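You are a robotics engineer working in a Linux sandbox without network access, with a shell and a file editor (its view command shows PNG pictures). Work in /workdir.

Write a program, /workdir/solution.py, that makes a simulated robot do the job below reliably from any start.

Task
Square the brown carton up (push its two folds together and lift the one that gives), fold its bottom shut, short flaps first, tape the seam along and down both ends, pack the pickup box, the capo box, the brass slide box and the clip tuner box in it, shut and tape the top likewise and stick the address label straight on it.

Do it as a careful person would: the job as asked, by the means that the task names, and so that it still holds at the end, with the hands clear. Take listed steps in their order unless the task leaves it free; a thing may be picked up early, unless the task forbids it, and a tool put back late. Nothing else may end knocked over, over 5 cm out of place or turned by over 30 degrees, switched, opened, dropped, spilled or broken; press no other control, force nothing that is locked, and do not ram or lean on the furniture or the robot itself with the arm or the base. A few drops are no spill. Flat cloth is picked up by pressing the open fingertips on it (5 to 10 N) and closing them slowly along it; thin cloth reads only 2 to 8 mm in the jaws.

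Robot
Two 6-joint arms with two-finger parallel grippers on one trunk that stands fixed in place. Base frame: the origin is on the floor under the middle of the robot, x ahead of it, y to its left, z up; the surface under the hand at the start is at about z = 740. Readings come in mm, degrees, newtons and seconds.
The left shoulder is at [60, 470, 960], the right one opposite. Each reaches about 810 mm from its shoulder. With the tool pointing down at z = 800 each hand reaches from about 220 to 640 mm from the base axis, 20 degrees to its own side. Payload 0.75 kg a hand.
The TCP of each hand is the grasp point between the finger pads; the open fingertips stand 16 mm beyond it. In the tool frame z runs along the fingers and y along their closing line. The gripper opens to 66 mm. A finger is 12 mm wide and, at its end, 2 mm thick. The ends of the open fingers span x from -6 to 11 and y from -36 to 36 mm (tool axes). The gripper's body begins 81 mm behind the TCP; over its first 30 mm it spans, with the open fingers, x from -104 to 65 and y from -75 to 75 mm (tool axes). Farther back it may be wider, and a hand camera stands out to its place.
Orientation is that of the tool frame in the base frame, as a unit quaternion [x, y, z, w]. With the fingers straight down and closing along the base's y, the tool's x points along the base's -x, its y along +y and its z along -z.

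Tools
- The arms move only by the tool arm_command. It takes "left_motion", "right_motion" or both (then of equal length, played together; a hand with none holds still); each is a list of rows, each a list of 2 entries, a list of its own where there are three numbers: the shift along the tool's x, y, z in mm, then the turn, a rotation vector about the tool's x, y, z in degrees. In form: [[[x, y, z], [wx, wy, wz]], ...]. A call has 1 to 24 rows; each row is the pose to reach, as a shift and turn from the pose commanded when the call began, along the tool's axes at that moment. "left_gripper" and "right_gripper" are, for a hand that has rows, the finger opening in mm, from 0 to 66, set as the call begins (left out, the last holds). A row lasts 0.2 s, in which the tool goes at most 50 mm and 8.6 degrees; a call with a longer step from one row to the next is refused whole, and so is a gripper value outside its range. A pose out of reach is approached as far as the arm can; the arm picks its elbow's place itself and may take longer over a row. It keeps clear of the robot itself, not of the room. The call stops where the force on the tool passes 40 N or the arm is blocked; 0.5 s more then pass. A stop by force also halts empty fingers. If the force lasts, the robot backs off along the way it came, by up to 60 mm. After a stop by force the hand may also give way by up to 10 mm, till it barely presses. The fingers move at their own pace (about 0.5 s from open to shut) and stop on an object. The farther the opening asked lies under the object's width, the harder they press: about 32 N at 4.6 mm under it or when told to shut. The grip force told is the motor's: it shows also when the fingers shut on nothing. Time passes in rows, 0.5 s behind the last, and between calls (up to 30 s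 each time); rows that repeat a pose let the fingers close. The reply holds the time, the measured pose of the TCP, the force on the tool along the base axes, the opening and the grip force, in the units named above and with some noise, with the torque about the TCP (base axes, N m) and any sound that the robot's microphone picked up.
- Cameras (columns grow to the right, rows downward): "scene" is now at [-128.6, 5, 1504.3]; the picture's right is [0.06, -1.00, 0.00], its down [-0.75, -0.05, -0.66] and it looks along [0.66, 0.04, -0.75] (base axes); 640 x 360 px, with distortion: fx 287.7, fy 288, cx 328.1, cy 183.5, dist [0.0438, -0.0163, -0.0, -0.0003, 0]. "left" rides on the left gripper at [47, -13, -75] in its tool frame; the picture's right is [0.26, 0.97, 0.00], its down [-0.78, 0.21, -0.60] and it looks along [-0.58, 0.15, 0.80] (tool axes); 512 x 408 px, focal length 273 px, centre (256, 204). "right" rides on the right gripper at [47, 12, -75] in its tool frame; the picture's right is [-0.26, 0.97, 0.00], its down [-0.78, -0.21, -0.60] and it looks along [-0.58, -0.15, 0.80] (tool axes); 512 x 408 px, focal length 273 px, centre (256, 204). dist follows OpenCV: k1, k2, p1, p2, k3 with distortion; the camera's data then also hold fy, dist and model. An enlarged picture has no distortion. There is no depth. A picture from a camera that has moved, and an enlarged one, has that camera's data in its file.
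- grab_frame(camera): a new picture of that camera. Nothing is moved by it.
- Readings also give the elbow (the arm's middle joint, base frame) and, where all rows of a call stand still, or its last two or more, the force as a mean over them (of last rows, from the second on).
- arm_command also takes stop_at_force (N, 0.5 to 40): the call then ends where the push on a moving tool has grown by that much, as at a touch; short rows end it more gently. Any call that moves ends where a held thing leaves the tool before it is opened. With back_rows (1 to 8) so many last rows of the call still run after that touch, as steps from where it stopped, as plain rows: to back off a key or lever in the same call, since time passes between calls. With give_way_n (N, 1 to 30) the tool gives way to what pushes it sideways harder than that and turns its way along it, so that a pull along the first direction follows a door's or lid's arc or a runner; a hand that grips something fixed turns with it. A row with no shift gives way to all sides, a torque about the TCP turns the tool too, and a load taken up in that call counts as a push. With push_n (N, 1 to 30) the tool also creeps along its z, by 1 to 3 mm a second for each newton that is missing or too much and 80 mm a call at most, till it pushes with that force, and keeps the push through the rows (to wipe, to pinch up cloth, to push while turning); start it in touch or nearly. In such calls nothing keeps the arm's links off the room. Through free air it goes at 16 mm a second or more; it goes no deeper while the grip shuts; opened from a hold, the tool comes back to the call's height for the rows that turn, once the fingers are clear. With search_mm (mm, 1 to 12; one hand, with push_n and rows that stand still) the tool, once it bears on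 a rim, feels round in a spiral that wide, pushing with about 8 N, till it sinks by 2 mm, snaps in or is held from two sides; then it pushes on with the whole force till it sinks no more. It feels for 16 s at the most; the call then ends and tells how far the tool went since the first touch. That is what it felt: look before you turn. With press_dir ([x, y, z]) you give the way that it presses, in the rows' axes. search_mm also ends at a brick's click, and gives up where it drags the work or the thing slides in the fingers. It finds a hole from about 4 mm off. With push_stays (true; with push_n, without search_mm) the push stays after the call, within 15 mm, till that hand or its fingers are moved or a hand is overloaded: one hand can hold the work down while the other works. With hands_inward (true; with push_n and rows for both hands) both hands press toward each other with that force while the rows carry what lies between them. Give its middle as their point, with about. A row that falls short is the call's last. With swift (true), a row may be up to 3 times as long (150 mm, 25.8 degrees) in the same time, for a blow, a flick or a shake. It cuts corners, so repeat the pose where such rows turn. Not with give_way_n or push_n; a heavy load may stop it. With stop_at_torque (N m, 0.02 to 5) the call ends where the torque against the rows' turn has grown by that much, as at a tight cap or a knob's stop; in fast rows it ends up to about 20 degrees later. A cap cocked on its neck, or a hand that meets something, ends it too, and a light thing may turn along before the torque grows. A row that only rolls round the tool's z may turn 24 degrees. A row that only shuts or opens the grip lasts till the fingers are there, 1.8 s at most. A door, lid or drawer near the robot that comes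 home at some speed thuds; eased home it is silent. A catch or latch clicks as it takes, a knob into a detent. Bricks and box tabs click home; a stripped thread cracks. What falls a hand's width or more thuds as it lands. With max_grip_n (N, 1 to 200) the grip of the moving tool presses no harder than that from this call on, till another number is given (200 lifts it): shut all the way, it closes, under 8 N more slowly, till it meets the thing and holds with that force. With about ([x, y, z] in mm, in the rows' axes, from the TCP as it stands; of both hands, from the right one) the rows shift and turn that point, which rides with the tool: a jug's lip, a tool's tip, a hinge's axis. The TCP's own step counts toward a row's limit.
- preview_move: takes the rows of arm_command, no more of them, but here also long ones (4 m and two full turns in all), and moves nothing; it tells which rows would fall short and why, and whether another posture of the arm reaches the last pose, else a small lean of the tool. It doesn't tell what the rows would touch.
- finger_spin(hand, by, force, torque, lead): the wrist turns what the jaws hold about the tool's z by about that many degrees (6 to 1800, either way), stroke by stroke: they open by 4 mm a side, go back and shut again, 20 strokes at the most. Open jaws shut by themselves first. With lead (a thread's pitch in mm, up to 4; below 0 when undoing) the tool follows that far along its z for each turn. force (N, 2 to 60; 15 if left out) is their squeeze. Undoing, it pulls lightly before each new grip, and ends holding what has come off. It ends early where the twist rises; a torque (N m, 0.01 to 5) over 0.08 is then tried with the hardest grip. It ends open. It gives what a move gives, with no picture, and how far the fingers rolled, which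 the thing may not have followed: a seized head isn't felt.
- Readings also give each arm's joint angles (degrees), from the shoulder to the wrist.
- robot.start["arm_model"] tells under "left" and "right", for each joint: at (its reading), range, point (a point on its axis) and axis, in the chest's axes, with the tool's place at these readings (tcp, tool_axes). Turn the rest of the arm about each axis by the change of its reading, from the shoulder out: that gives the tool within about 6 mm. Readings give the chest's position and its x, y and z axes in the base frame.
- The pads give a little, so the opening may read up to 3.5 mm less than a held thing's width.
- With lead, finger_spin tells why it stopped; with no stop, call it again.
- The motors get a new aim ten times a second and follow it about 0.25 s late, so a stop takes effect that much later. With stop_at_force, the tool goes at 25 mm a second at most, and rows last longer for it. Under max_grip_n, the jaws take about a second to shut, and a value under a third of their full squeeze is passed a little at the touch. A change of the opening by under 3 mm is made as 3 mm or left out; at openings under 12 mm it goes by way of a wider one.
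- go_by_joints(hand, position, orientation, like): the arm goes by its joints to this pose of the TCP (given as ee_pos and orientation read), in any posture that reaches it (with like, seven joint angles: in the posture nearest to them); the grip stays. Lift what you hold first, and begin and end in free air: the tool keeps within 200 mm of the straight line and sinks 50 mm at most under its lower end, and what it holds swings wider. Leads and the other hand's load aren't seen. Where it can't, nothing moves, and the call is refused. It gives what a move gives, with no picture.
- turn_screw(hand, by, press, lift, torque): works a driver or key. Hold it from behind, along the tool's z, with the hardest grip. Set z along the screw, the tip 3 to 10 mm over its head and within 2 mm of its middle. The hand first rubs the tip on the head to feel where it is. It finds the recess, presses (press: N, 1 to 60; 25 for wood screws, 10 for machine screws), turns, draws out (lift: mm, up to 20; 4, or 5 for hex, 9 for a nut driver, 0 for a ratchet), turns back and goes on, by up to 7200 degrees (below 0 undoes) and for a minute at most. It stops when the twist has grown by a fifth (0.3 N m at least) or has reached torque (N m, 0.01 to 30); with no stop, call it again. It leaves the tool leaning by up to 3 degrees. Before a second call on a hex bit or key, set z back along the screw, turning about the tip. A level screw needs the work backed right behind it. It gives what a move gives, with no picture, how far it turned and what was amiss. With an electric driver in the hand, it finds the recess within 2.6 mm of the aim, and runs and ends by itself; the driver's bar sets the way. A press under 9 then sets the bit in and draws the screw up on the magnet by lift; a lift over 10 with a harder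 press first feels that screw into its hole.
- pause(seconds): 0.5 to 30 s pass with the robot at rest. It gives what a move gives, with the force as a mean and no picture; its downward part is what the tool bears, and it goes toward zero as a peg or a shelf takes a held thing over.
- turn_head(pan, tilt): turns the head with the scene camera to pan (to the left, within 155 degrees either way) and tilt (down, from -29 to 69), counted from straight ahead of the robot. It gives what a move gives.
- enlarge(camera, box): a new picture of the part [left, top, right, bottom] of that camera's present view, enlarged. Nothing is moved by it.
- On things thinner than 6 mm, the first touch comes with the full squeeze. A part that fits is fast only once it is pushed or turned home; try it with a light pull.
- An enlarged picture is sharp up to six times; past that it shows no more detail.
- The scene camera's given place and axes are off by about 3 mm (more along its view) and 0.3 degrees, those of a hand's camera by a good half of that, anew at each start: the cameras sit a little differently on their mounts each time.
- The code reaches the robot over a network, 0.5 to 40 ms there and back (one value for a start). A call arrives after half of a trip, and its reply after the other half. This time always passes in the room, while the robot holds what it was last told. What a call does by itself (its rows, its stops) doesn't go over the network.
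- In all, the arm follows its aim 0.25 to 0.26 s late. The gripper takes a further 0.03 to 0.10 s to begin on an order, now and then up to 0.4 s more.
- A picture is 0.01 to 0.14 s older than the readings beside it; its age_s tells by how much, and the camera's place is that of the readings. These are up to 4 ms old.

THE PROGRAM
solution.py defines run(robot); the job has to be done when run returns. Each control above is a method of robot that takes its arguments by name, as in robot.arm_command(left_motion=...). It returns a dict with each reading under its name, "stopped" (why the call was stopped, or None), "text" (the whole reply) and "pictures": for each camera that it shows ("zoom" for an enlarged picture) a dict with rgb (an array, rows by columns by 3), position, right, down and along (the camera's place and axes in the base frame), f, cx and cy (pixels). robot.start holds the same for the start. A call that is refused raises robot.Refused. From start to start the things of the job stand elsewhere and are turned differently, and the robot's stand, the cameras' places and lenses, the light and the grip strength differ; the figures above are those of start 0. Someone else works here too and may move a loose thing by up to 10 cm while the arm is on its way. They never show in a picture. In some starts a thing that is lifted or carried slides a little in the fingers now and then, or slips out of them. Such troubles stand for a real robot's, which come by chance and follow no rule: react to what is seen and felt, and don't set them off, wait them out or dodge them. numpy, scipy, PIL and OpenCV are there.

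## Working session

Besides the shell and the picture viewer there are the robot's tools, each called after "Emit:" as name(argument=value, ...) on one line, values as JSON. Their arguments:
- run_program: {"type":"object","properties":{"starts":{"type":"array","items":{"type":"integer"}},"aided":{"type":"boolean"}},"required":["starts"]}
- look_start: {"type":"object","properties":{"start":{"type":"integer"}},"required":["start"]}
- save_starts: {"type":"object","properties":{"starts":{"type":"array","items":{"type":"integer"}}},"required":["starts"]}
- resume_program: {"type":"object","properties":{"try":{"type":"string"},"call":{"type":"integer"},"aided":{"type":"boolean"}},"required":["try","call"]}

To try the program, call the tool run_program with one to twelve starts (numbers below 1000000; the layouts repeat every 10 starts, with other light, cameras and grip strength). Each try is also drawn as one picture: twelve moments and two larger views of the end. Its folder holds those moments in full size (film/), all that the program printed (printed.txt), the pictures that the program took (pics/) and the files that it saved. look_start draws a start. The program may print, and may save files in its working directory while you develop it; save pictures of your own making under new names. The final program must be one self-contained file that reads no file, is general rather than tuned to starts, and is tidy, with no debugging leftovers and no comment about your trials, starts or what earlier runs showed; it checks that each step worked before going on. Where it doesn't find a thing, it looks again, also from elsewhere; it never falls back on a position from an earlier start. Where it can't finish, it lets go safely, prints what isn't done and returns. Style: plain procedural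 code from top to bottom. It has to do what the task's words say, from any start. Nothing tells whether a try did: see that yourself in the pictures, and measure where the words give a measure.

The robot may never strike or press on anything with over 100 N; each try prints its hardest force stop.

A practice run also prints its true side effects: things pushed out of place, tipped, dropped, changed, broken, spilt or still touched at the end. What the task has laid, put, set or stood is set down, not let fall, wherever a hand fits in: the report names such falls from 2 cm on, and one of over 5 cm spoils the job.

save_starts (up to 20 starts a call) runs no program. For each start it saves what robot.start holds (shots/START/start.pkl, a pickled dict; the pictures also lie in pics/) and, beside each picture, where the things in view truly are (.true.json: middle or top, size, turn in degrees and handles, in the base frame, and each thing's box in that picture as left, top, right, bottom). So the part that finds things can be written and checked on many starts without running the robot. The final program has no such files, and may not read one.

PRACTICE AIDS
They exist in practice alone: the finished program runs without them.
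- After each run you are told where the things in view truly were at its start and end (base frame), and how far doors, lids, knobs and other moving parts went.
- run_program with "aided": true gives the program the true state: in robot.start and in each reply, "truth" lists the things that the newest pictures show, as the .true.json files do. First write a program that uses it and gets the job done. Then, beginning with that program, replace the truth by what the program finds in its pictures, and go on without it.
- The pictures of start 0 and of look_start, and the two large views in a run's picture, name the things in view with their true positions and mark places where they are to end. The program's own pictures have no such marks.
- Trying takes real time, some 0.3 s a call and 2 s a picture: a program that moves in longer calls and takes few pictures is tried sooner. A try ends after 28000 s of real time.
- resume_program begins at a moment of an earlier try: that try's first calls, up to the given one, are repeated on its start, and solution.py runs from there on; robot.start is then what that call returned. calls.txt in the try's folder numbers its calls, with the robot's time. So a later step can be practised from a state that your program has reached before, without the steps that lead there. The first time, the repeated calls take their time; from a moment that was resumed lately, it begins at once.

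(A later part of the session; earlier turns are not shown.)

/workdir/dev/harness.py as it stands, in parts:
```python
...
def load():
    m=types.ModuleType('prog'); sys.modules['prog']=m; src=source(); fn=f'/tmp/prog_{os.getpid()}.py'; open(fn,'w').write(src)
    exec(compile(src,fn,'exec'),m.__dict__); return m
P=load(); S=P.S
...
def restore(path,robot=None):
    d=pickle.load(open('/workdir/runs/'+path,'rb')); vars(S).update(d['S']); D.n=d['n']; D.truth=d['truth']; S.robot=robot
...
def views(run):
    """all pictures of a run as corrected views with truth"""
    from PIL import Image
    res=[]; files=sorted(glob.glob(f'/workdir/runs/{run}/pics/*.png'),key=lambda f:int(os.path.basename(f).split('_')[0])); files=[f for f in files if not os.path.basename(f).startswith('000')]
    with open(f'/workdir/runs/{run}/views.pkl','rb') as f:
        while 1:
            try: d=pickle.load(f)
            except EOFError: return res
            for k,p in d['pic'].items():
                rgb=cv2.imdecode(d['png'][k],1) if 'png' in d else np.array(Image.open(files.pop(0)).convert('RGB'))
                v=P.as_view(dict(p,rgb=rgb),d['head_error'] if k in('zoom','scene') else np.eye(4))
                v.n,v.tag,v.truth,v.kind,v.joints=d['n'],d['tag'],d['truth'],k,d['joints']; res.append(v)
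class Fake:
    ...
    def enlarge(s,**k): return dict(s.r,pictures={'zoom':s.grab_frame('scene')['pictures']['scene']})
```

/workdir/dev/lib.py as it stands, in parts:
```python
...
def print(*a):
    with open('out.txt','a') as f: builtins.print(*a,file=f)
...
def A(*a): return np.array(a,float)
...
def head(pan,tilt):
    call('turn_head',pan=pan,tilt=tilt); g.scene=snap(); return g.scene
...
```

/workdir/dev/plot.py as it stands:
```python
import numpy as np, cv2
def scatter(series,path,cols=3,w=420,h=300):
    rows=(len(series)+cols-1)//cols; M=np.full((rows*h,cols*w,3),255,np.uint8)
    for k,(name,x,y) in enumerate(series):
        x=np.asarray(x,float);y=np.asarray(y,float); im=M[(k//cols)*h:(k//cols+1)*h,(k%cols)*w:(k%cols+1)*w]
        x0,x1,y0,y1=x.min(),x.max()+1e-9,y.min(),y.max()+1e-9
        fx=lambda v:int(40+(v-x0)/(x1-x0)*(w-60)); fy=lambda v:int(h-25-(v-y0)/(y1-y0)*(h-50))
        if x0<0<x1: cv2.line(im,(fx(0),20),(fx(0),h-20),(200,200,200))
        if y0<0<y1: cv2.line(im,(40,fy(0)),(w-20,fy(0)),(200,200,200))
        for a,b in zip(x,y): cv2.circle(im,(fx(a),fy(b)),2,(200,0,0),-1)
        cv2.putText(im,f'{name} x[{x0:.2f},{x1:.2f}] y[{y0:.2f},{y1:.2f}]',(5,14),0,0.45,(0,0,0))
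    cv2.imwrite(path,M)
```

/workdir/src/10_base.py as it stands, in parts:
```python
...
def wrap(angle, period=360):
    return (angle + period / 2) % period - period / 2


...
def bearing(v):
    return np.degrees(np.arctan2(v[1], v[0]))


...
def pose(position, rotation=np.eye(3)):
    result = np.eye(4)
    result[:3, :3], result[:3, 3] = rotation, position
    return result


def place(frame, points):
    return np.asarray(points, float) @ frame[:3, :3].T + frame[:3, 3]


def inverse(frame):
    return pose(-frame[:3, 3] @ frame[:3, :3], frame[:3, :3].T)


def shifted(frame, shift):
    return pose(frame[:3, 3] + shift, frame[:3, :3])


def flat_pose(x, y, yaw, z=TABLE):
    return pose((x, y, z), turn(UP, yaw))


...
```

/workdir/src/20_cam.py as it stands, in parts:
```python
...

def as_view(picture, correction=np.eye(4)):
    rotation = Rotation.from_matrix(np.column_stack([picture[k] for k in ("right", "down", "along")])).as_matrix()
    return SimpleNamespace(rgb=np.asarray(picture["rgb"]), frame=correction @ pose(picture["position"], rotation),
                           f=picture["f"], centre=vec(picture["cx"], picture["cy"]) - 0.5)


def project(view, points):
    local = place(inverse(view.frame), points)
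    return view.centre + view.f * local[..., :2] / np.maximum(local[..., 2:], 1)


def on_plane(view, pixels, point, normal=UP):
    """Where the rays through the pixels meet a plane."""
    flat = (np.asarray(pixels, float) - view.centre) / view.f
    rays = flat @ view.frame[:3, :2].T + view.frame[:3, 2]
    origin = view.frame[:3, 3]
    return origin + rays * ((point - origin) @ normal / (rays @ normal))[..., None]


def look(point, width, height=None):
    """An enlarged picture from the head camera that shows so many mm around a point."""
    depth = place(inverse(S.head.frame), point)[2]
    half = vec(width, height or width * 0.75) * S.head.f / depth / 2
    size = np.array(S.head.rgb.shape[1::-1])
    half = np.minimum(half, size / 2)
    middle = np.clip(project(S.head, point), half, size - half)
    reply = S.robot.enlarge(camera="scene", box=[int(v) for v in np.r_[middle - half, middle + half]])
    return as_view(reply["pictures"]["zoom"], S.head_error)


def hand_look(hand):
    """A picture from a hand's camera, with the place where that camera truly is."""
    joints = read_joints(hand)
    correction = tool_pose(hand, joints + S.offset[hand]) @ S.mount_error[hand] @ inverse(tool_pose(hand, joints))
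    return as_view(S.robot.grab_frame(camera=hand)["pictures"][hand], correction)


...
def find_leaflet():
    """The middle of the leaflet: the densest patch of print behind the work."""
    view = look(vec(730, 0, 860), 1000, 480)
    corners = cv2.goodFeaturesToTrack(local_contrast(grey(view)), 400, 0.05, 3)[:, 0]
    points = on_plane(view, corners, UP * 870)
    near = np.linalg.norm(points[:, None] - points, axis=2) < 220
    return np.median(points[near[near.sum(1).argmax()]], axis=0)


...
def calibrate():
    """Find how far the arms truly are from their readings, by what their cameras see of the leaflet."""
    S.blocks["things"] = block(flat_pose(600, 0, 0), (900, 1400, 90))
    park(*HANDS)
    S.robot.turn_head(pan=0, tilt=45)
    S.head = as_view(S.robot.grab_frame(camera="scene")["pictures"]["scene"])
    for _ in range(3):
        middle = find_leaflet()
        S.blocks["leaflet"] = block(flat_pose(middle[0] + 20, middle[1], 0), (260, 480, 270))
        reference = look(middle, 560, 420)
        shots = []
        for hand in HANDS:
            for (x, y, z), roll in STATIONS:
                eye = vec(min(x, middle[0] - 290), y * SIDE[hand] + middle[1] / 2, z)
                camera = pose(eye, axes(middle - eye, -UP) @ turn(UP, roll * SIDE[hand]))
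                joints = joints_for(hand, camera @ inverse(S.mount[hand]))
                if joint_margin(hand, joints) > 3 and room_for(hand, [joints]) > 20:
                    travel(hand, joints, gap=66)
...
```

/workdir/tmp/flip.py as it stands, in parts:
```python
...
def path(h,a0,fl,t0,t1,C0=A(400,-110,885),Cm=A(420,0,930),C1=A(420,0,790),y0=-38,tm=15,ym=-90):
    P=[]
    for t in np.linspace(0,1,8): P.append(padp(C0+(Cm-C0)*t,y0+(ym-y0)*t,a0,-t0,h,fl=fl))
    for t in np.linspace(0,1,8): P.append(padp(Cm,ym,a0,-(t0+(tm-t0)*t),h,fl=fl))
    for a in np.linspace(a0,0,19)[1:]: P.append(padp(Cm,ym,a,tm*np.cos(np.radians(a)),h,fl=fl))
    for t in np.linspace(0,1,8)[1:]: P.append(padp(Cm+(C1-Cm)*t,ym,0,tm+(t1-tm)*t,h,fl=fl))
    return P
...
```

View /workdir/tmp/a.png

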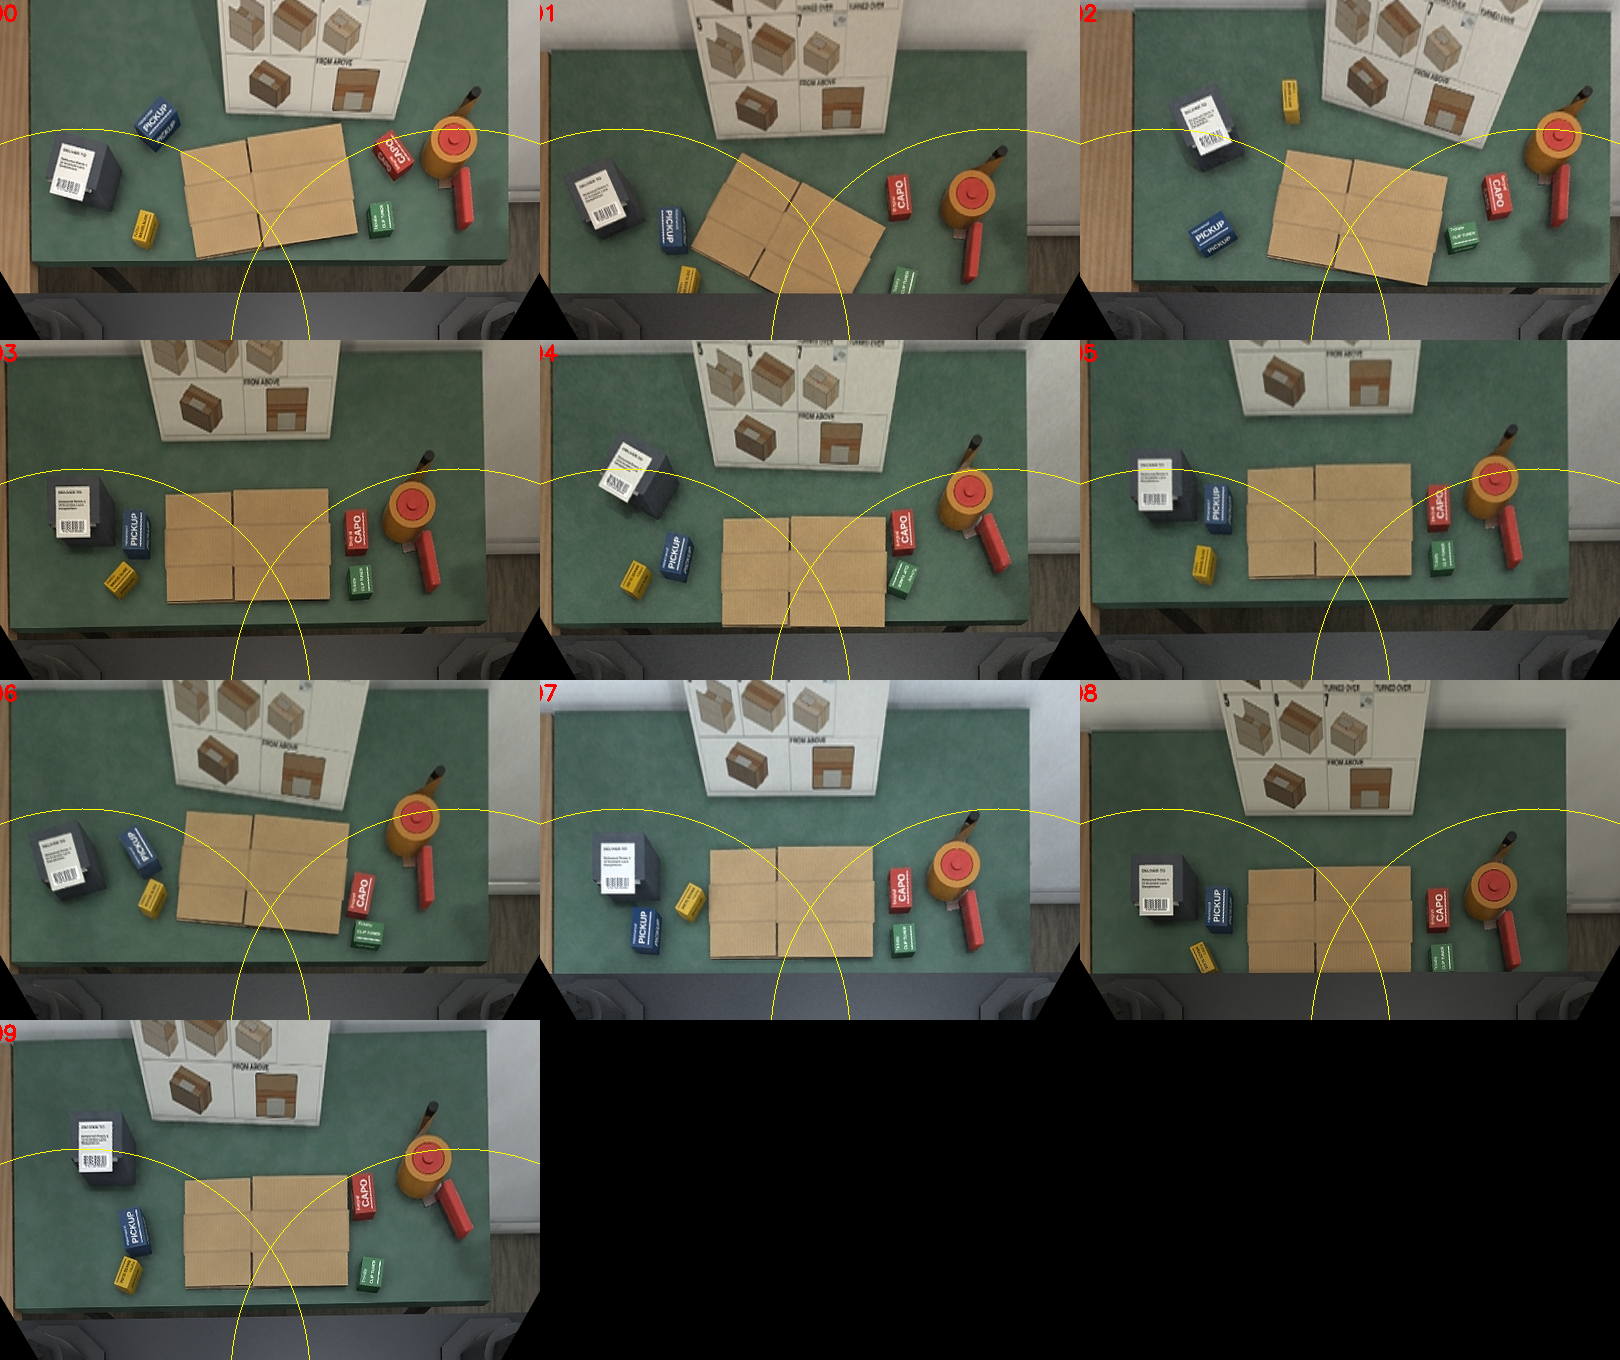

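```bash
cd /workdir
cat > /tmp/t.py <<'EOF'
import sys; sys.path.insert(0,'/workdir/dev')
from harness import *
from prog import *
from builtins import print
np.set_printoptions(precision=2)
def chroma(rgb):
    l=np.log(rgb.astype(np.float32)+4); return np.stack([l[...,0]-l[...,1],l[...,2]-l[...,1],l[...,1]],-1)
st={}; cloud=np.zeros((500,600,3),np.uint8)
for s in range(100,110):
    V=[v for v in views(f'062_start{s}') if v.tag=='survey']; T={}
    for v in V: T.update(v.truth)
    v=V[0]; c=chroma(v.rgb); g=(c[...,0]<-.12)&(c[...,1]<0)
    ref=np.median(c[g],0); print(s,ref,np.exp(ref[2]).round(),end=' | ')
    def stat(name,F,size):
        P_=place(F,np.random.uniform(-.42,.42,(600,3))*size); 
        for v in V[1:]:
            u=project(v,P_).round().astype(int); k=(u>=0).all(1)&(u<[640,358]).all(1)
            if k.mean()>.95:
                cc=chroma(v.rgb)[u[k,1],u[k,0]]-ref; st.setdefault(name,[]).append(np.median(cc,0))
                for a,px in zip(cc,v.rgb[u[k,1],u[k,0]]): cv2.circle(cloud,(int(150+a[0]*200),int(150-a[1]*200)),0,tuple(int(min(255,x*1.3)) for x in px[::-1]))
                break
    for n,t in T.items():
        if n=='brown carton': stat(n,flat_pose(*t['centre'][:2],t['yaw'],753)@pose((85,30,0)),vec(400,200,0))
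        elif n=='red tape gun':
            G=flat_pose(*t['centre'][:2],t['yaw'],769)@pose((141.5,-50.5,0)); stat('handle',G@pose((-230,33.6,0)),vec(110,20,20)); stat('roll',G@pose((-150,59,0)),vec(10,30,40)); stat('hub',G@pose((-106,59,27)),vec(45,45,0)); stat('roller',G,vec(15,15,30))
        elif 'size' in t and 'centre' in t: stat(n,flat_pose(*t['centre'][:2],t['yaw'],t['centre'][2]),vec(*t['size']))
    stat('table',flat_pose(450,-520,0),vec(100,20,0)); stat('stand',flat_pose(150,0,0,833),vec(40,400,0))
print()
for n,a in st.items(): a=np.array(a); print(n.ljust(18),np.median(a,0),a.min(0),a.max(0))
cv2.imwrite('tmp/a.png',cloud)
EOF
python3 /tmp/t.py
```

```text
100 [-0.2  -0.15  4.63] 103.0 | 101 [-0.17 -0.2   4.48] 88.0 | 102 [-0.21 -0.14  4.64] 104.0 | 103 [-0.18 -0.23  4.42] 83.0 | 104 [-0.23 -0.17  4.58] 98.0 | 105 [-0.24 -0.16  4.52] 92.0 | 106 [-0.25 -0.16  4.51] 91.0 | 107 [-0.28 -0.07  4.69] 109.0 | 108 [-0.22 -0.19  4.32] 75.0 | 109 [-0.26 -0.09  4.57] 97.0 | 
pickup box         [-0.02  0.41 -0.15] [-0.12  0.38 -0.34] [ 0.01  0.47 -0.08]
capo box           [ 1.05  0.03 -0.24] [ 0.94 -0.   -0.29] [ 1.11  0.05 -0.15]
brass slide box    [ 0.45 -0.95  0.42] [ 0.42 -1.37  0.04] [ 0.46 -0.7   0.51]
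clip tuner box     [-0.18 -0.16  0.3 ] [-0.21 -0.19  0.27] [-0.06 -0.1   0.33]
address label      [0.23 0.12 0.84] [0.22 0.09 0.81] [0.24 0.12 0.91]
label feeder       [0.22 0.13 0.54] [ 0.2   0.1  -0.04] [0.23 0.16 0.8 ]
handle             [ 1.16  0.03 -0.45] [ 1.09  0.02 -0.79] [ 1.19  0.04 -0.27]
roll               [ 0.63 -0.57 -0.35] [ 0.62 -0.69 -0.4 ] [ 0.66 -0.45 -0.24]
hub                [ 1.19  0.04 -0.29] [ 1.17  0.04 -0.31] [ 1.2   0.05 -0.27]
roller             [ 0.52 -0.43 -0.32] [ 0.43 -0.61 -0.58] [ 0.61 -0.25 -0.26]
brown carton       [ 0.41 -0.18  0.4 ] [ 0.41 -0.19  0.39] [ 0.43 -0.18  0.43]
table              [0.   0.   0.02] [-0.01 -0.   -0.82] [1.1  0.01 0.06]
```

View /workdir/tmp/a.png

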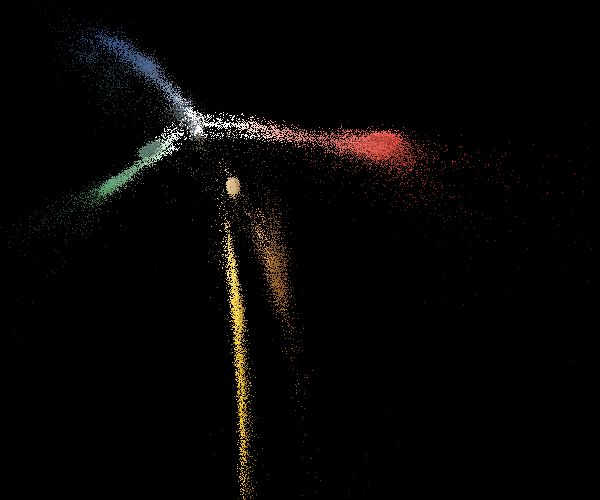

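```bash
cd /workdir; cat > src/30_see.py <<'EOF'

# ---------------------------------------------------------------- colours and outlines

# Ranges of hue (degrees) and saturation, in logarithmic colour ratios with white at zero.
COLOURS = {"table": (-175, -130, 0.16, 0.37), "green": (-165, -128, 0.37, 9), "blue": (115, 160, 0.2, 9),
           "red": (-25, 12, 0.45, 9), "brown": (-80, -38, 0.21, 0.56), "orange": (-68, -45, 0.56, 9),
           "yellow": (-90, -70, 0.6, 9)}


def colour_ratios(view):
    light = np.log(cv2.GaussianBlur(view.rgb.astype(np.float32), (0, 0), 0.8) + 4)
    return np.dstack([light[..., 0] - light[..., 1], light[..., 2] - light[..., 1], light[..., 1]])


def white_point(view):
    """The colour ratios and brightness that white has in a picture, judged by the green table."""
    ratios = colour_ratios(view)
    return np.median(ratios[(ratios[..., 0] < -0.11) & (ratios[..., 1] < 0)], axis=0) + (0.23, 0.12, 0.84)


def colours(view):
    """A mask for each colour, and for white and dark."""
    ratios = colour_ratios(view) - (S.white if view.from_head else white_point(view))
    hue, strength = np.degrees(np.arctan2(ratios[..., 1], ratios[..., 0])), np.hypot(ratios[..., 0], ratios[..., 1])
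    masks = {name: (hue > a) & (hue <= b) & (strength > c) & (strength <= d) for name, (a, b, c, d) in COLOURS.items()}
    masks["white"] = (strength < 0.16) & (ratios[..., 2] > -0.35)
    masks["dark"] = (strength < 0.2) & (ratios[..., 2] < -0.85) & ~masks["table"]
    return masks


def prism(outline, low, high):
    """The faces of a prism over a convex outline with an even number of corners, as quadrangles."""
    bottom, top = (np.c_[outline, np.full(len(outline), z)] for z in (low, high))
    sides = [[bottom[i - 1], bottom[i], top[i], top[i - 1]] for i in range(len(outline))]
    caps = [ring[[i, i + 1, -i - 2, -i - 1]] for ring in (bottom, top) for i in range(len(outline) // 2 - 1)]
    return np.array(sides + caps)


def cuboid(size, x=0.0, y=0.0, low=0.0):
    return prism(vec([1, 1], [-1, 1], [-1, -1], [1, -1]) * size[:2] / 2 + (x, y), low, low + size[2])


def drum(x, y, radius, low, high):
    angles = np.arange(0, 360, 22.5)
    return prism(np.c_[x + radius * cos(angles), y + radius * sin(angles)], low, high)


def outline(view, faces):
    """The pixels that these faces cover."""
    mask = np.zeros(view.rgb.shape[:2], np.uint8)
    for corners in np.round(project(view, faces) * 16).clip(-1e6, 1e6).astype(np.int32):
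        cv2.fillConvexPoly(mask, corners, 1, cv2.LINE_8, 4)
    return mask


def covered(view, faces, weights):
    """The sum of the weights over the pixels that the faces cover."""
    mask = outline(view, faces)
    return cv2.mean(weights, mask)[0] * cv2.countNonZero(mask)


def climb(merit, start, steps, rounds=2):
    """The values near start with the highest merit; steps gives the scale of each."""
    best = np.array(start, float)
    for k in range(rounds):
        simplex = np.vstack([np.zeros(len(best)), np.eye(len(best)) * (-0.5) ** k])
        found = minimize(lambda x: -merit(best + x * steps), simplex[0], method="Nelder-Mead",
                         options={"initial_simplex": simplex, "xatol": 0.03, "fatol": 1e9, "adaptive": True})
        best = best + found.x * steps
    return best, -found.fun


def blobs(view, mask, height, least):
    """The patches of a mask that cover at least so many mm^2 of a level plane, largest first, as points."""
    mask = cv2.morphologyEx(mask.astype(np.uint8), cv2.MORPH_OPEN, np.ones((2, 2)))
    mask = cv2.morphologyEx(mask, cv2.MORPH_CLOSE, np.ones((5, 5)))
    found = []
    for contour in cv2.findContours(mask, cv2.RETR_EXTERNAL, cv2.CHAIN_APPROX_NONE)[0]:
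        points = on_plane(view, contour[:, 0], UP * height)[:, :2].astype(np.float32)
        found.append((cv2.contourArea(points), points))
    return [points for area, points in sorted(found, key=lambda entry: -entry[0]) if area >= least]


def rectangle(points):
    """The middle, length, width and bearing of the smallest rectangle round the points."""
    middle, (a, b), angle = cv2.minAreaRect(points)
    return vec(*middle), max(a, b), min(a, b), angle if a >= b else angle + 90

EOF
python3 - <<'EOF'
s=open('/workdir/src/20_cam.py').read()
s=s.replace('''def as_view(picture, correction=np.eye(4)):''','''def as_view(picture, correction=np.eye(4), from_head=True):''')
s=s.replace('''f=picture["f"], centre=vec(picture["cx"], picture["cy"]) - 0.5)''','''f=picture["f"], centre=vec(picture["cx"], picture["cy"]) - 0.5, from_head=from_head)''')
s=s.replace('''["pictures"][hand], correction)''','''["pictures"][hand], correction, False)''')
a=s.index('def look('); b=s.index('def hand_look')
s=s[:a]+'''def look(point, height):
    """An enlarged picture from the head camera that is so many mm high at a point."""
    size = np.array(S.head.rgb.shape[1::-1])
    half = size * min(height * S.head.f / place(inverse(S.head.frame), point)[2] / size[1], 1) / 2
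    middle = np.clip(project(S.head, point), half, size - half)
    reply = S.robot.enlarge(camera="scene", box=[int(v) for v in np.r_[middle - half, middle + half]])
    return as_view(reply["pictures"]["zoom"], S.head_error)


'''+s[b:]
s=s.replace('look(vec(730, 0, 860), 1000, 480)','look(vec(730, 0, 860), 560)').replace('look(middle, 560, 420)','look(middle, 420)')
open('/workdir/src/20_cam.py','w').write(s)
s=open('/workdir/dev/harness.py').read()
s=s.replace("else np.eye(4))\n","else np.eye(4),k in('zoom','scene'))\n")
s+='''
PAL=dict(table=(40,80,50),green=(0,255,0),blue=(0,80,255),red=(255,0,0),brown=(200,160,110),orange=(255,120,0),yellow=(255,255,0),white=(255,255,255),dark=(70,70,70))
def seg(v):
    im=np.zeros_like(v.rgb); im[:]=(120,0,120)
    for k,m in P.colours(v).items(): im[m]=PAL[k]
    return im
def draw(v,faces,col=(0,255,255),im=None,k=1):
    if im is None: im=cv2.resize(v.rgb,None,fx=k,fy=k,interpolation=cv2.INTER_CUBIC)
    cv2.polylines(im,list(np.round(((P.project(v,faces)+.5)*k-.5)*16).astype(np.int32)),True,col,1,cv2.LINE_AA,4); return im
def sheet(ims,cols,sc=1,fn='/workdir/tmp/a.png'):
    h=max(i.shape[0] for i in ims); w=max(i.shape[1] for i in ims); M=np.zeros((-(-len(ims)//cols)*h,cols*w,3),np.uint8)
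    for k,i in enumerate(ims): M[k//cols*h:k//cols*h+i.shape[0],k%cols*w:k%cols*w+i.shape[1]]=i
    cv2.imwrite(fn,cv2.resize(M,None,fx=sc,fy=sc,interpolation=cv2.INTER_AREA)[...,::-1])
'''
open('/workdir/dev/harness.py','w').write(s)
EOF
cat > /tmp/t.py <<'EOF'
import sys; sys.path.insert(0,'/workdir/dev')
from harness import *
from prog import *
from builtins import print
ims=[]
for s in (100,103):
    V=[v for v in views(f'062_start{s}') if v.tag=='survey']; T={}
    for v in V: T.update(v.truth)
    S.white=white_point(V[0]); v=V[3]
    t=T['red tape gun']; G=flat_pose(*t['centre'][:2],t['yaw'],769)@pose((141.5,-50.5,0))
    im=draw(v,place(G,np.vstack([drum(-106,59,54,-24,24)[:16],drum(0,0,12,-24,24)[:16],cuboid(vec(128,22,30),-231,33.6,-15)])),k=3)
    for n in('capo box','clip tuner box'): t=T[n]; draw(v,place(flat_pose(*t['centre'][:2],t['yaw']),cuboid(vec(*t['size']))),im=im,k=3)
    c=(project(v,place(G,(-140,110,0)))*3).astype(int); ims.append(im[max(0,c[1]-330):c[1]+330,c[0]-420:c[0]+360])
    if s==103: ims+= [cv2.resize(seg(V[0]),None,fx=1.2,fy=1.2),cv2.resize(seg(V[1]),None,fx=1.2,fy=1.2)]
sheet(ims,2); im=cv2.imread('tmp/a.png'); cv2.imwrite('tmp/a.png',im[:1090])
EOF
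python3 /tmp/t.py
```

```text
(no output)
```

View /workdir/tmp/a.png

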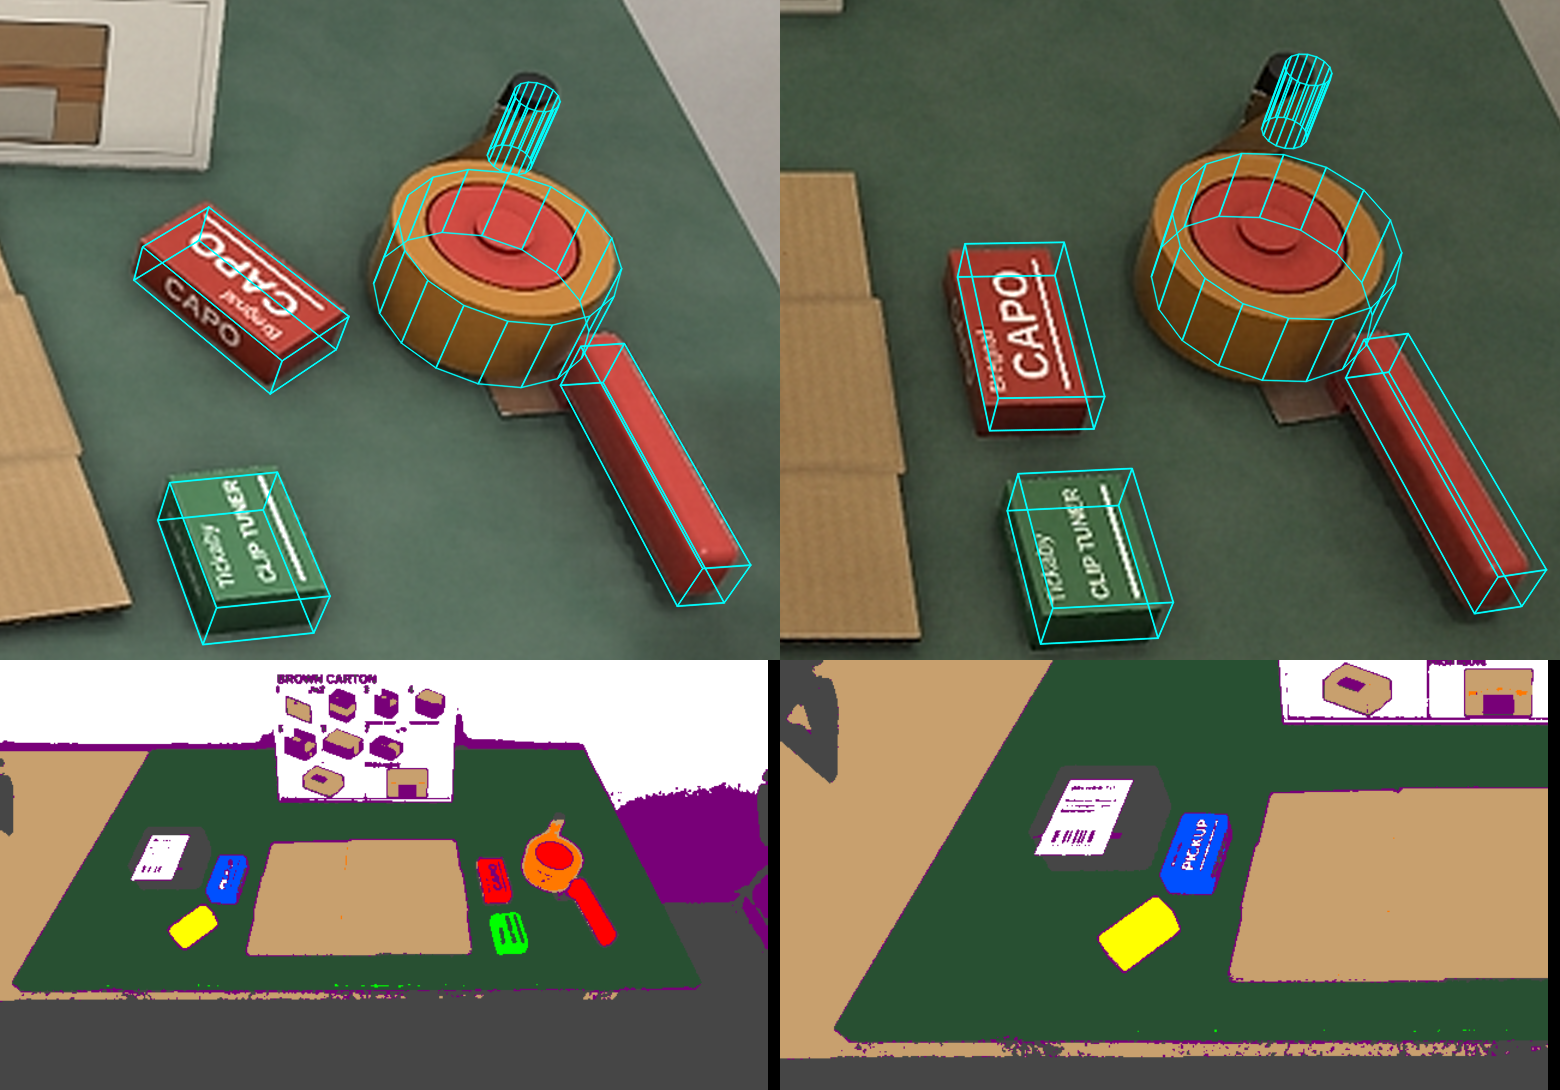

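```bash
cd /workdir; cat > /tmp/t.py <<'EOF'
import sys; sys.path.insert(0,'/workdir/dev')
from lib import *
from builtins import print
from plot import scatter
D=pickle.load(open('tmp/calall.pkl','rb')); ser=[]
for d in D[1:]:
  for h in H:
    Sx=[s for s in d['S'] if s['h']==h and abs(s['q'][4])>25]
    for j in (1,3,4):
        ser.append((f'{h[0]} j{j} vs grav',[s['g'][j]@A(3.65,8.6,4.86,-1.6) for s in Sx],[s['dq'][j] for s in Sx]))
    for j in (0,3,5): ser.append((f'{h[0]} j{j} vs q',[s['q'][j] for s in Sx],[s['dq'][j] for s in Sx]))
scatter(ser,'tmp/a.png',6,270,200)
EOF
python3 /tmp/t.py
```

```text
(no output)
```

View /workdir/tmp/a.png

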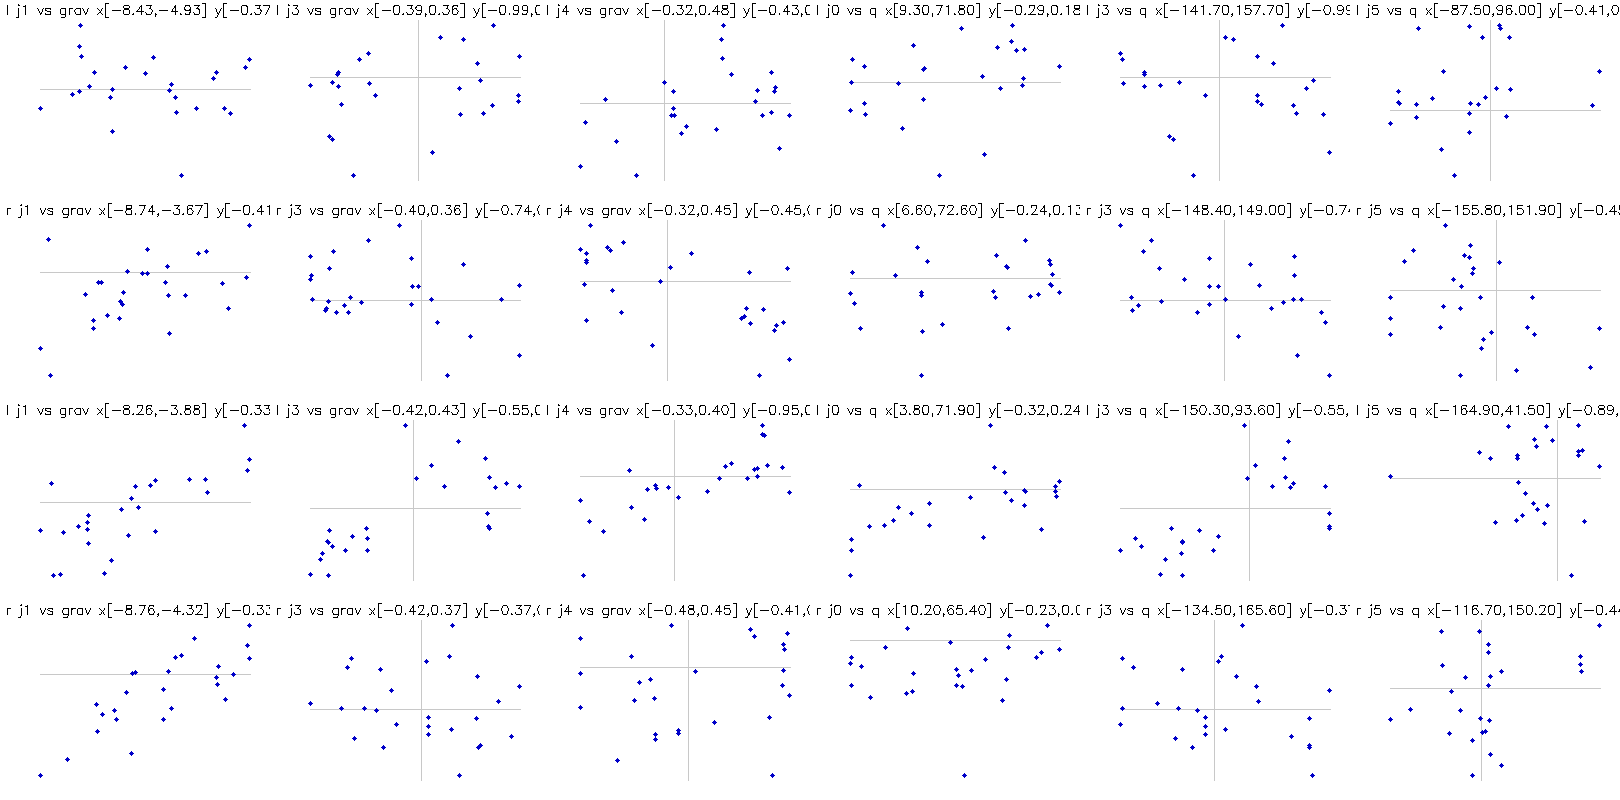

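```bash
cd /workdir; cat > src/40_find.py <<'EOF'

# ---------------------------------------------------------------- the things on the table

BOXES = {"pickup": ("blue", vec(95, 54, 36)), "capo": ("red", vec(95, 50, 26)),
         "clip tuner": ("green", vec(68, 52, 30)), "brass slide": ("yellow", vec(72, 34, 34))}
FLAT = vec(412, 271, 13)
LABEL, LABEL_HEIGHT = vec(114, 76, 0), 815.0
# The tape gun's frame has its origin in the roller, x from the handle to the roller, z along the axle.
ROLL_AT = vec(-106, 59, 0)
ROLL, HANDLE = drum(*ROLL_AT[:2], 54, -24, 24), cuboid(vec(126, 22, 32), -229, 33.6, -16)


def evidence(masks, *names):
    """Per pixel: 1 for these colours, 0 for print and for what may be the robot, -1 for other colours."""
    mine = np.any([masks[name] for name in names], axis=0)
    foreign = np.any([masks[name] for name in COLOURS if name not in names], axis=0)
    return mine.astype(np.float32) - foreign


def fit_lying(view, parts, guesses):
    """The place on the table where parts, each a pair of faces and pixel weights, fit best, and how well."""
    def merit(values):
        return sum(covered(view, place(flat_pose(*values), faces), weights) for faces, weights in parts)

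    values, score = climb(merit, max(guesses, key=merit), vec(5, 5, 5))
    frame = flat_pose(*values)
    return frame, score / max(1, sum(outline(view, place(frame, faces)).sum() for faces, _ in parts))


def on_table(points):
    """Whether a patch lies on the part of the table that is in front of the leaflet or beside it."""
    middle = np.r_[points.mean(0), TABLE]
    ahead, aside, _ = place(inverse(S.leaflet), middle)
    return 150 < middle[0] < 850 and abs(middle[1]) < 680 and (ahead < 0 or abs(aside) > 230 + ahead * 0.25)


def find_box(view, name):
    """The pose and size of a box as it lies, on whichever face, or None."""
    colour, size = BOXES[name]
    masks = colours(view)
    weights = evidence(masks, colour)
    if S.gun is not None:
        weights[outline(view, place(S.gun, np.vstack([ROLL, HANDLE * (1.02, 1, 1.3)]))) > 0] = 0
    found = []
    for points in [points for points in blobs(view, weights > 0, TABLE + 15, 1200) if on_table(points)][:2]:
        guesses = [np.r_[points.mean(0) + (shift, 0), yaw] for yaw in range(0, 180, 15) for shift in (0, -15)]
        for bonus, lying in ((1.05, size), (1, size[[0, 2, 1]]), (1, size[[1, 2, 0]])):
            frame, quality = fit_lying(view, [(cuboid(lying), weights)], guesses)
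            found.append((bonus * covered(view, place(frame, cuboid(lying)), weights), quality, frame, lying))
    _, quality, frame, lying = max(found, key=lambda entry: entry[0], default=(0, 0, None, None))
    return (frame, lying) if quality > 0.35 else None


def find_gun(view):
    """The pose of the tape gun lying on its side, or None."""
    masks = colours(view)
    for points in blobs(view, masks["orange"], TABLE + 30, 4000)[:1]:
        level = pose(UP * 29 - ROLL_AT)
        parts = [(place(level, ROLL), evidence(masks, "orange", "red")), (place(level, HANDLE), evidence(masks, "red"))]
        frame, quality = fit_lying(view, parts, [np.r_[points.mean(0), yaw] for yaw in range(0, 360, 5)])
        if quality > 0.6:
            return frame @ level
    return None


def find_flat_carton(view):
    """The middle of the flat carton, with x toward its right fold, or None."""
    weights = evidence(colours(view), "brown")
    weights[(weights > 0) & (colour_ratios(view)[..., 2] < S.white[2] - 1)] = 0
    for points in [points for points in blobs(view, weights > 0, TABLE + 13, 50000) if on_table(points)][:1]:
        middle, _, _, yaw = rectangle(points)
        frame, quality = fit_lying(view, [(cuboid(FLAT), weights)], [np.r_[middle, wrap(yaw + 90, 180) - 90]])
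        if quality > 0.6:
            return frame
    return None


def find_label(view):
    """The middle of the label on its feeder, with x from the free end into the feeder, or None."""
    masks = colours(view)
    for points in blobs(view, masks["white"], LABEL_HEIGHT, 6000):
        middle, length, width, yaw = rectangle(points)
        if abs(length - LABEL[0]) < 15 and abs(width - LABEL[1]) < 15 and on_table(points):
            weights = np.where(masks["white"], 1, -1).astype(np.float32)
            weights[outline(view, place(flat_pose(*middle, yaw, LABEL_HEIGHT), cuboid(LABEL * 0.88))) > 0] = 1
            frame = fit_lying(view, [(cuboid(LABEL, low=LABEL_HEIGHT - TABLE), weights)], [np.r_[middle, yaw]])[0]
            ends = [shifted(frame, UP * (LABEL_HEIGHT - TABLE)) @ flat_pose(0, 0, angle, 0) for angle in (0, 180)]
            dark = masks["dark"].astype(np.float32)
            return max(ends, key=lambda end: covered(view, place(end, cuboid(vec(25, 80, 0), 72)), dark))
    return None

EOF
cat > dev/evalsee.py <<'EOF'
import sys; sys.path.insert(0,'/workdir/dev')
from harness import *
from prog import *
from builtins import print
def errs(V,T):
    """(name, estimated point, true point, yaw err)"""
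    S.white=white_point(V[0]); S.gun=None; R=[]
    def best(p): return max(V[1:],key=lambda v:-np.abs((project(v,vec(*p))-(320,179))/(320,179)).max())
    def add(n,F,t,p,dy=0,per=180):
        if F is None: print('MISSING',n); return
        R.append((n,np.r_[place(F,p)[:2],t['centre'][2]],vec(*t['centre']),wrap(bearing(F[:3,0])+dy-t['yaw'],per)))
    S.gun=find_gun(V[0])
    if 'red tape gun' in T: t=T['red tape gun']; S.gun=find_gun(best(t['centre'])); add('gun',S.gun,t,(-141.5,50.5,0),per=360)
    for n in BOXES:
        t=T[n+' box']; r=find_box(best(t['centre']),n); add(n,r and r[0],t,(0,0,0))
        if r and (r[1]!=BOXES[n][1]).any(): print('LYING',n,r[1])
    t=T['address label']; add('label',find_label(best(t['centre'])),t,(0,0,0),-90,360)
    if 'brown carton' in T: t=T['brown carton']; add('carton',find_flat_carton(V[2]),t,(-85,0,0),per=360)
    return R
if __name__=='__main__':
  allr={}
  for s in range(100,110):
    restore(f'062_start{s}/ck_cal.pkl'); V=[v for v in views(f'062_start{s}') if v.tag=='survey']; T={}
    for v in V: T.update(v.truth)
    t=time.time(); R=errs(V,T); allr[s]=R; print(s,' '.join(f'{n[:4]}{np.r_[(a-b)[:2],y]}' for n,a,b,y in R),round(time.time()-t,1))
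  pickle.dump(allr,open('/workdir/tmp/errs.pkl','wb'))
EOF
python3 dev/evalsee.py
```

```text
100 gun[ 5.3  0.1 -0.4] pick[ 3.9  2.4 -0.1] capo[4.8 0.3 2.4] clip[ 3.9 -0.4 -1. ] bras[4.1 0.7 0.3] labe[2.6 2.5 0.3] cart[3.  0.1 0.7] 0.5
MISSING clip tuner
101 gun[ 0.7  2.2 -0.8] pick[ 0.1  4.2 -0.3] capo[ 0.6  0.8 -0.7] bras[0.8 2.6 2.4] labe[  0.1   3.9 179.9] 0.5
102 gun[-1.7 -6.6 -1. ] pick[ 3.  -3.8 -0.2] capo[-0.8 -6.9 -1.1] clip[-1.4 -5.2  2.3] bras[ 4.4 -4.5 -2.1] labe[  2.7  -4.8 179.6] cart[ 0.6 -7.1  0.8] 0.5
103 gun[-1.   9.7  2. ] pick[-11.9   8.7   1.2] capo[-3.1  5.3  0.3] clip[-2.9  5.5 -0.3] bras[-11.7   6.5   1.8] labe[-13.1   8.8   0.9] cart[-9.1  6.3  1.6] 0.5
104 gun[1.3 1.8 0.2] pick[-4.   0.   0.8] capo[ 0.4  0.4 -1.9] clip[ 2.4  0.3 -0.3] bras[-3.2 -1.3  0.2] labe[-6.  -0.5  0.9] cart[-5.5 -0.6  1.5] 0.5
105 pick[0.8 3.9 0.4] capo[ 6.3 -0.2  0.1] clip[ 6.1  0.7 -0.8] bras[1.7 2.5 0.1] labe[  -1.6    3.5 -179. ] cart[2.4 1.4 1.8] 0.5
106 pick[1.1 2.9 0.4] capo[ 2.4 -0.2  0.2] clip[0.3 0.8 0.3] bras[1.7 2.3 0.9] labe[ -0.7   3.2 179.6] cart[0.4 1.2 1.2] 0.4
107 gun[ 3.1 -2.2  0.2] pick[ 1.1 -2.2  1. ] capo[ 3.8 -4.3  0.1] clip[ 2.7 -2.5 -1.1] bras[ 0.9 -3.3 -0.6] labe[-0.1 -2.5 -0.5] cart[ 1.4 -2.6  0.9] 0.5
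108 gun[2.8 5.2 0.7] pick[1.3 2.1 0.3] capo[ 3.8  1.4 -0.7] clip[ 1.8  2.7 -0.2] bras[ 0.9  1.  -0.6] labe[ 0.   1.5 -0. ] cart[-1.   1.   1.4] 0.5
109 pick[-13.7  -1.4   1.6] capo[-4.3  0.8  1.3] clip[-2.  -2.6 -0.7] bras[-12.6  -3.6   1. ] labe[ -16.3   -1.3 -178.3] cart[-10.   -2.    2.4] 0.4
```

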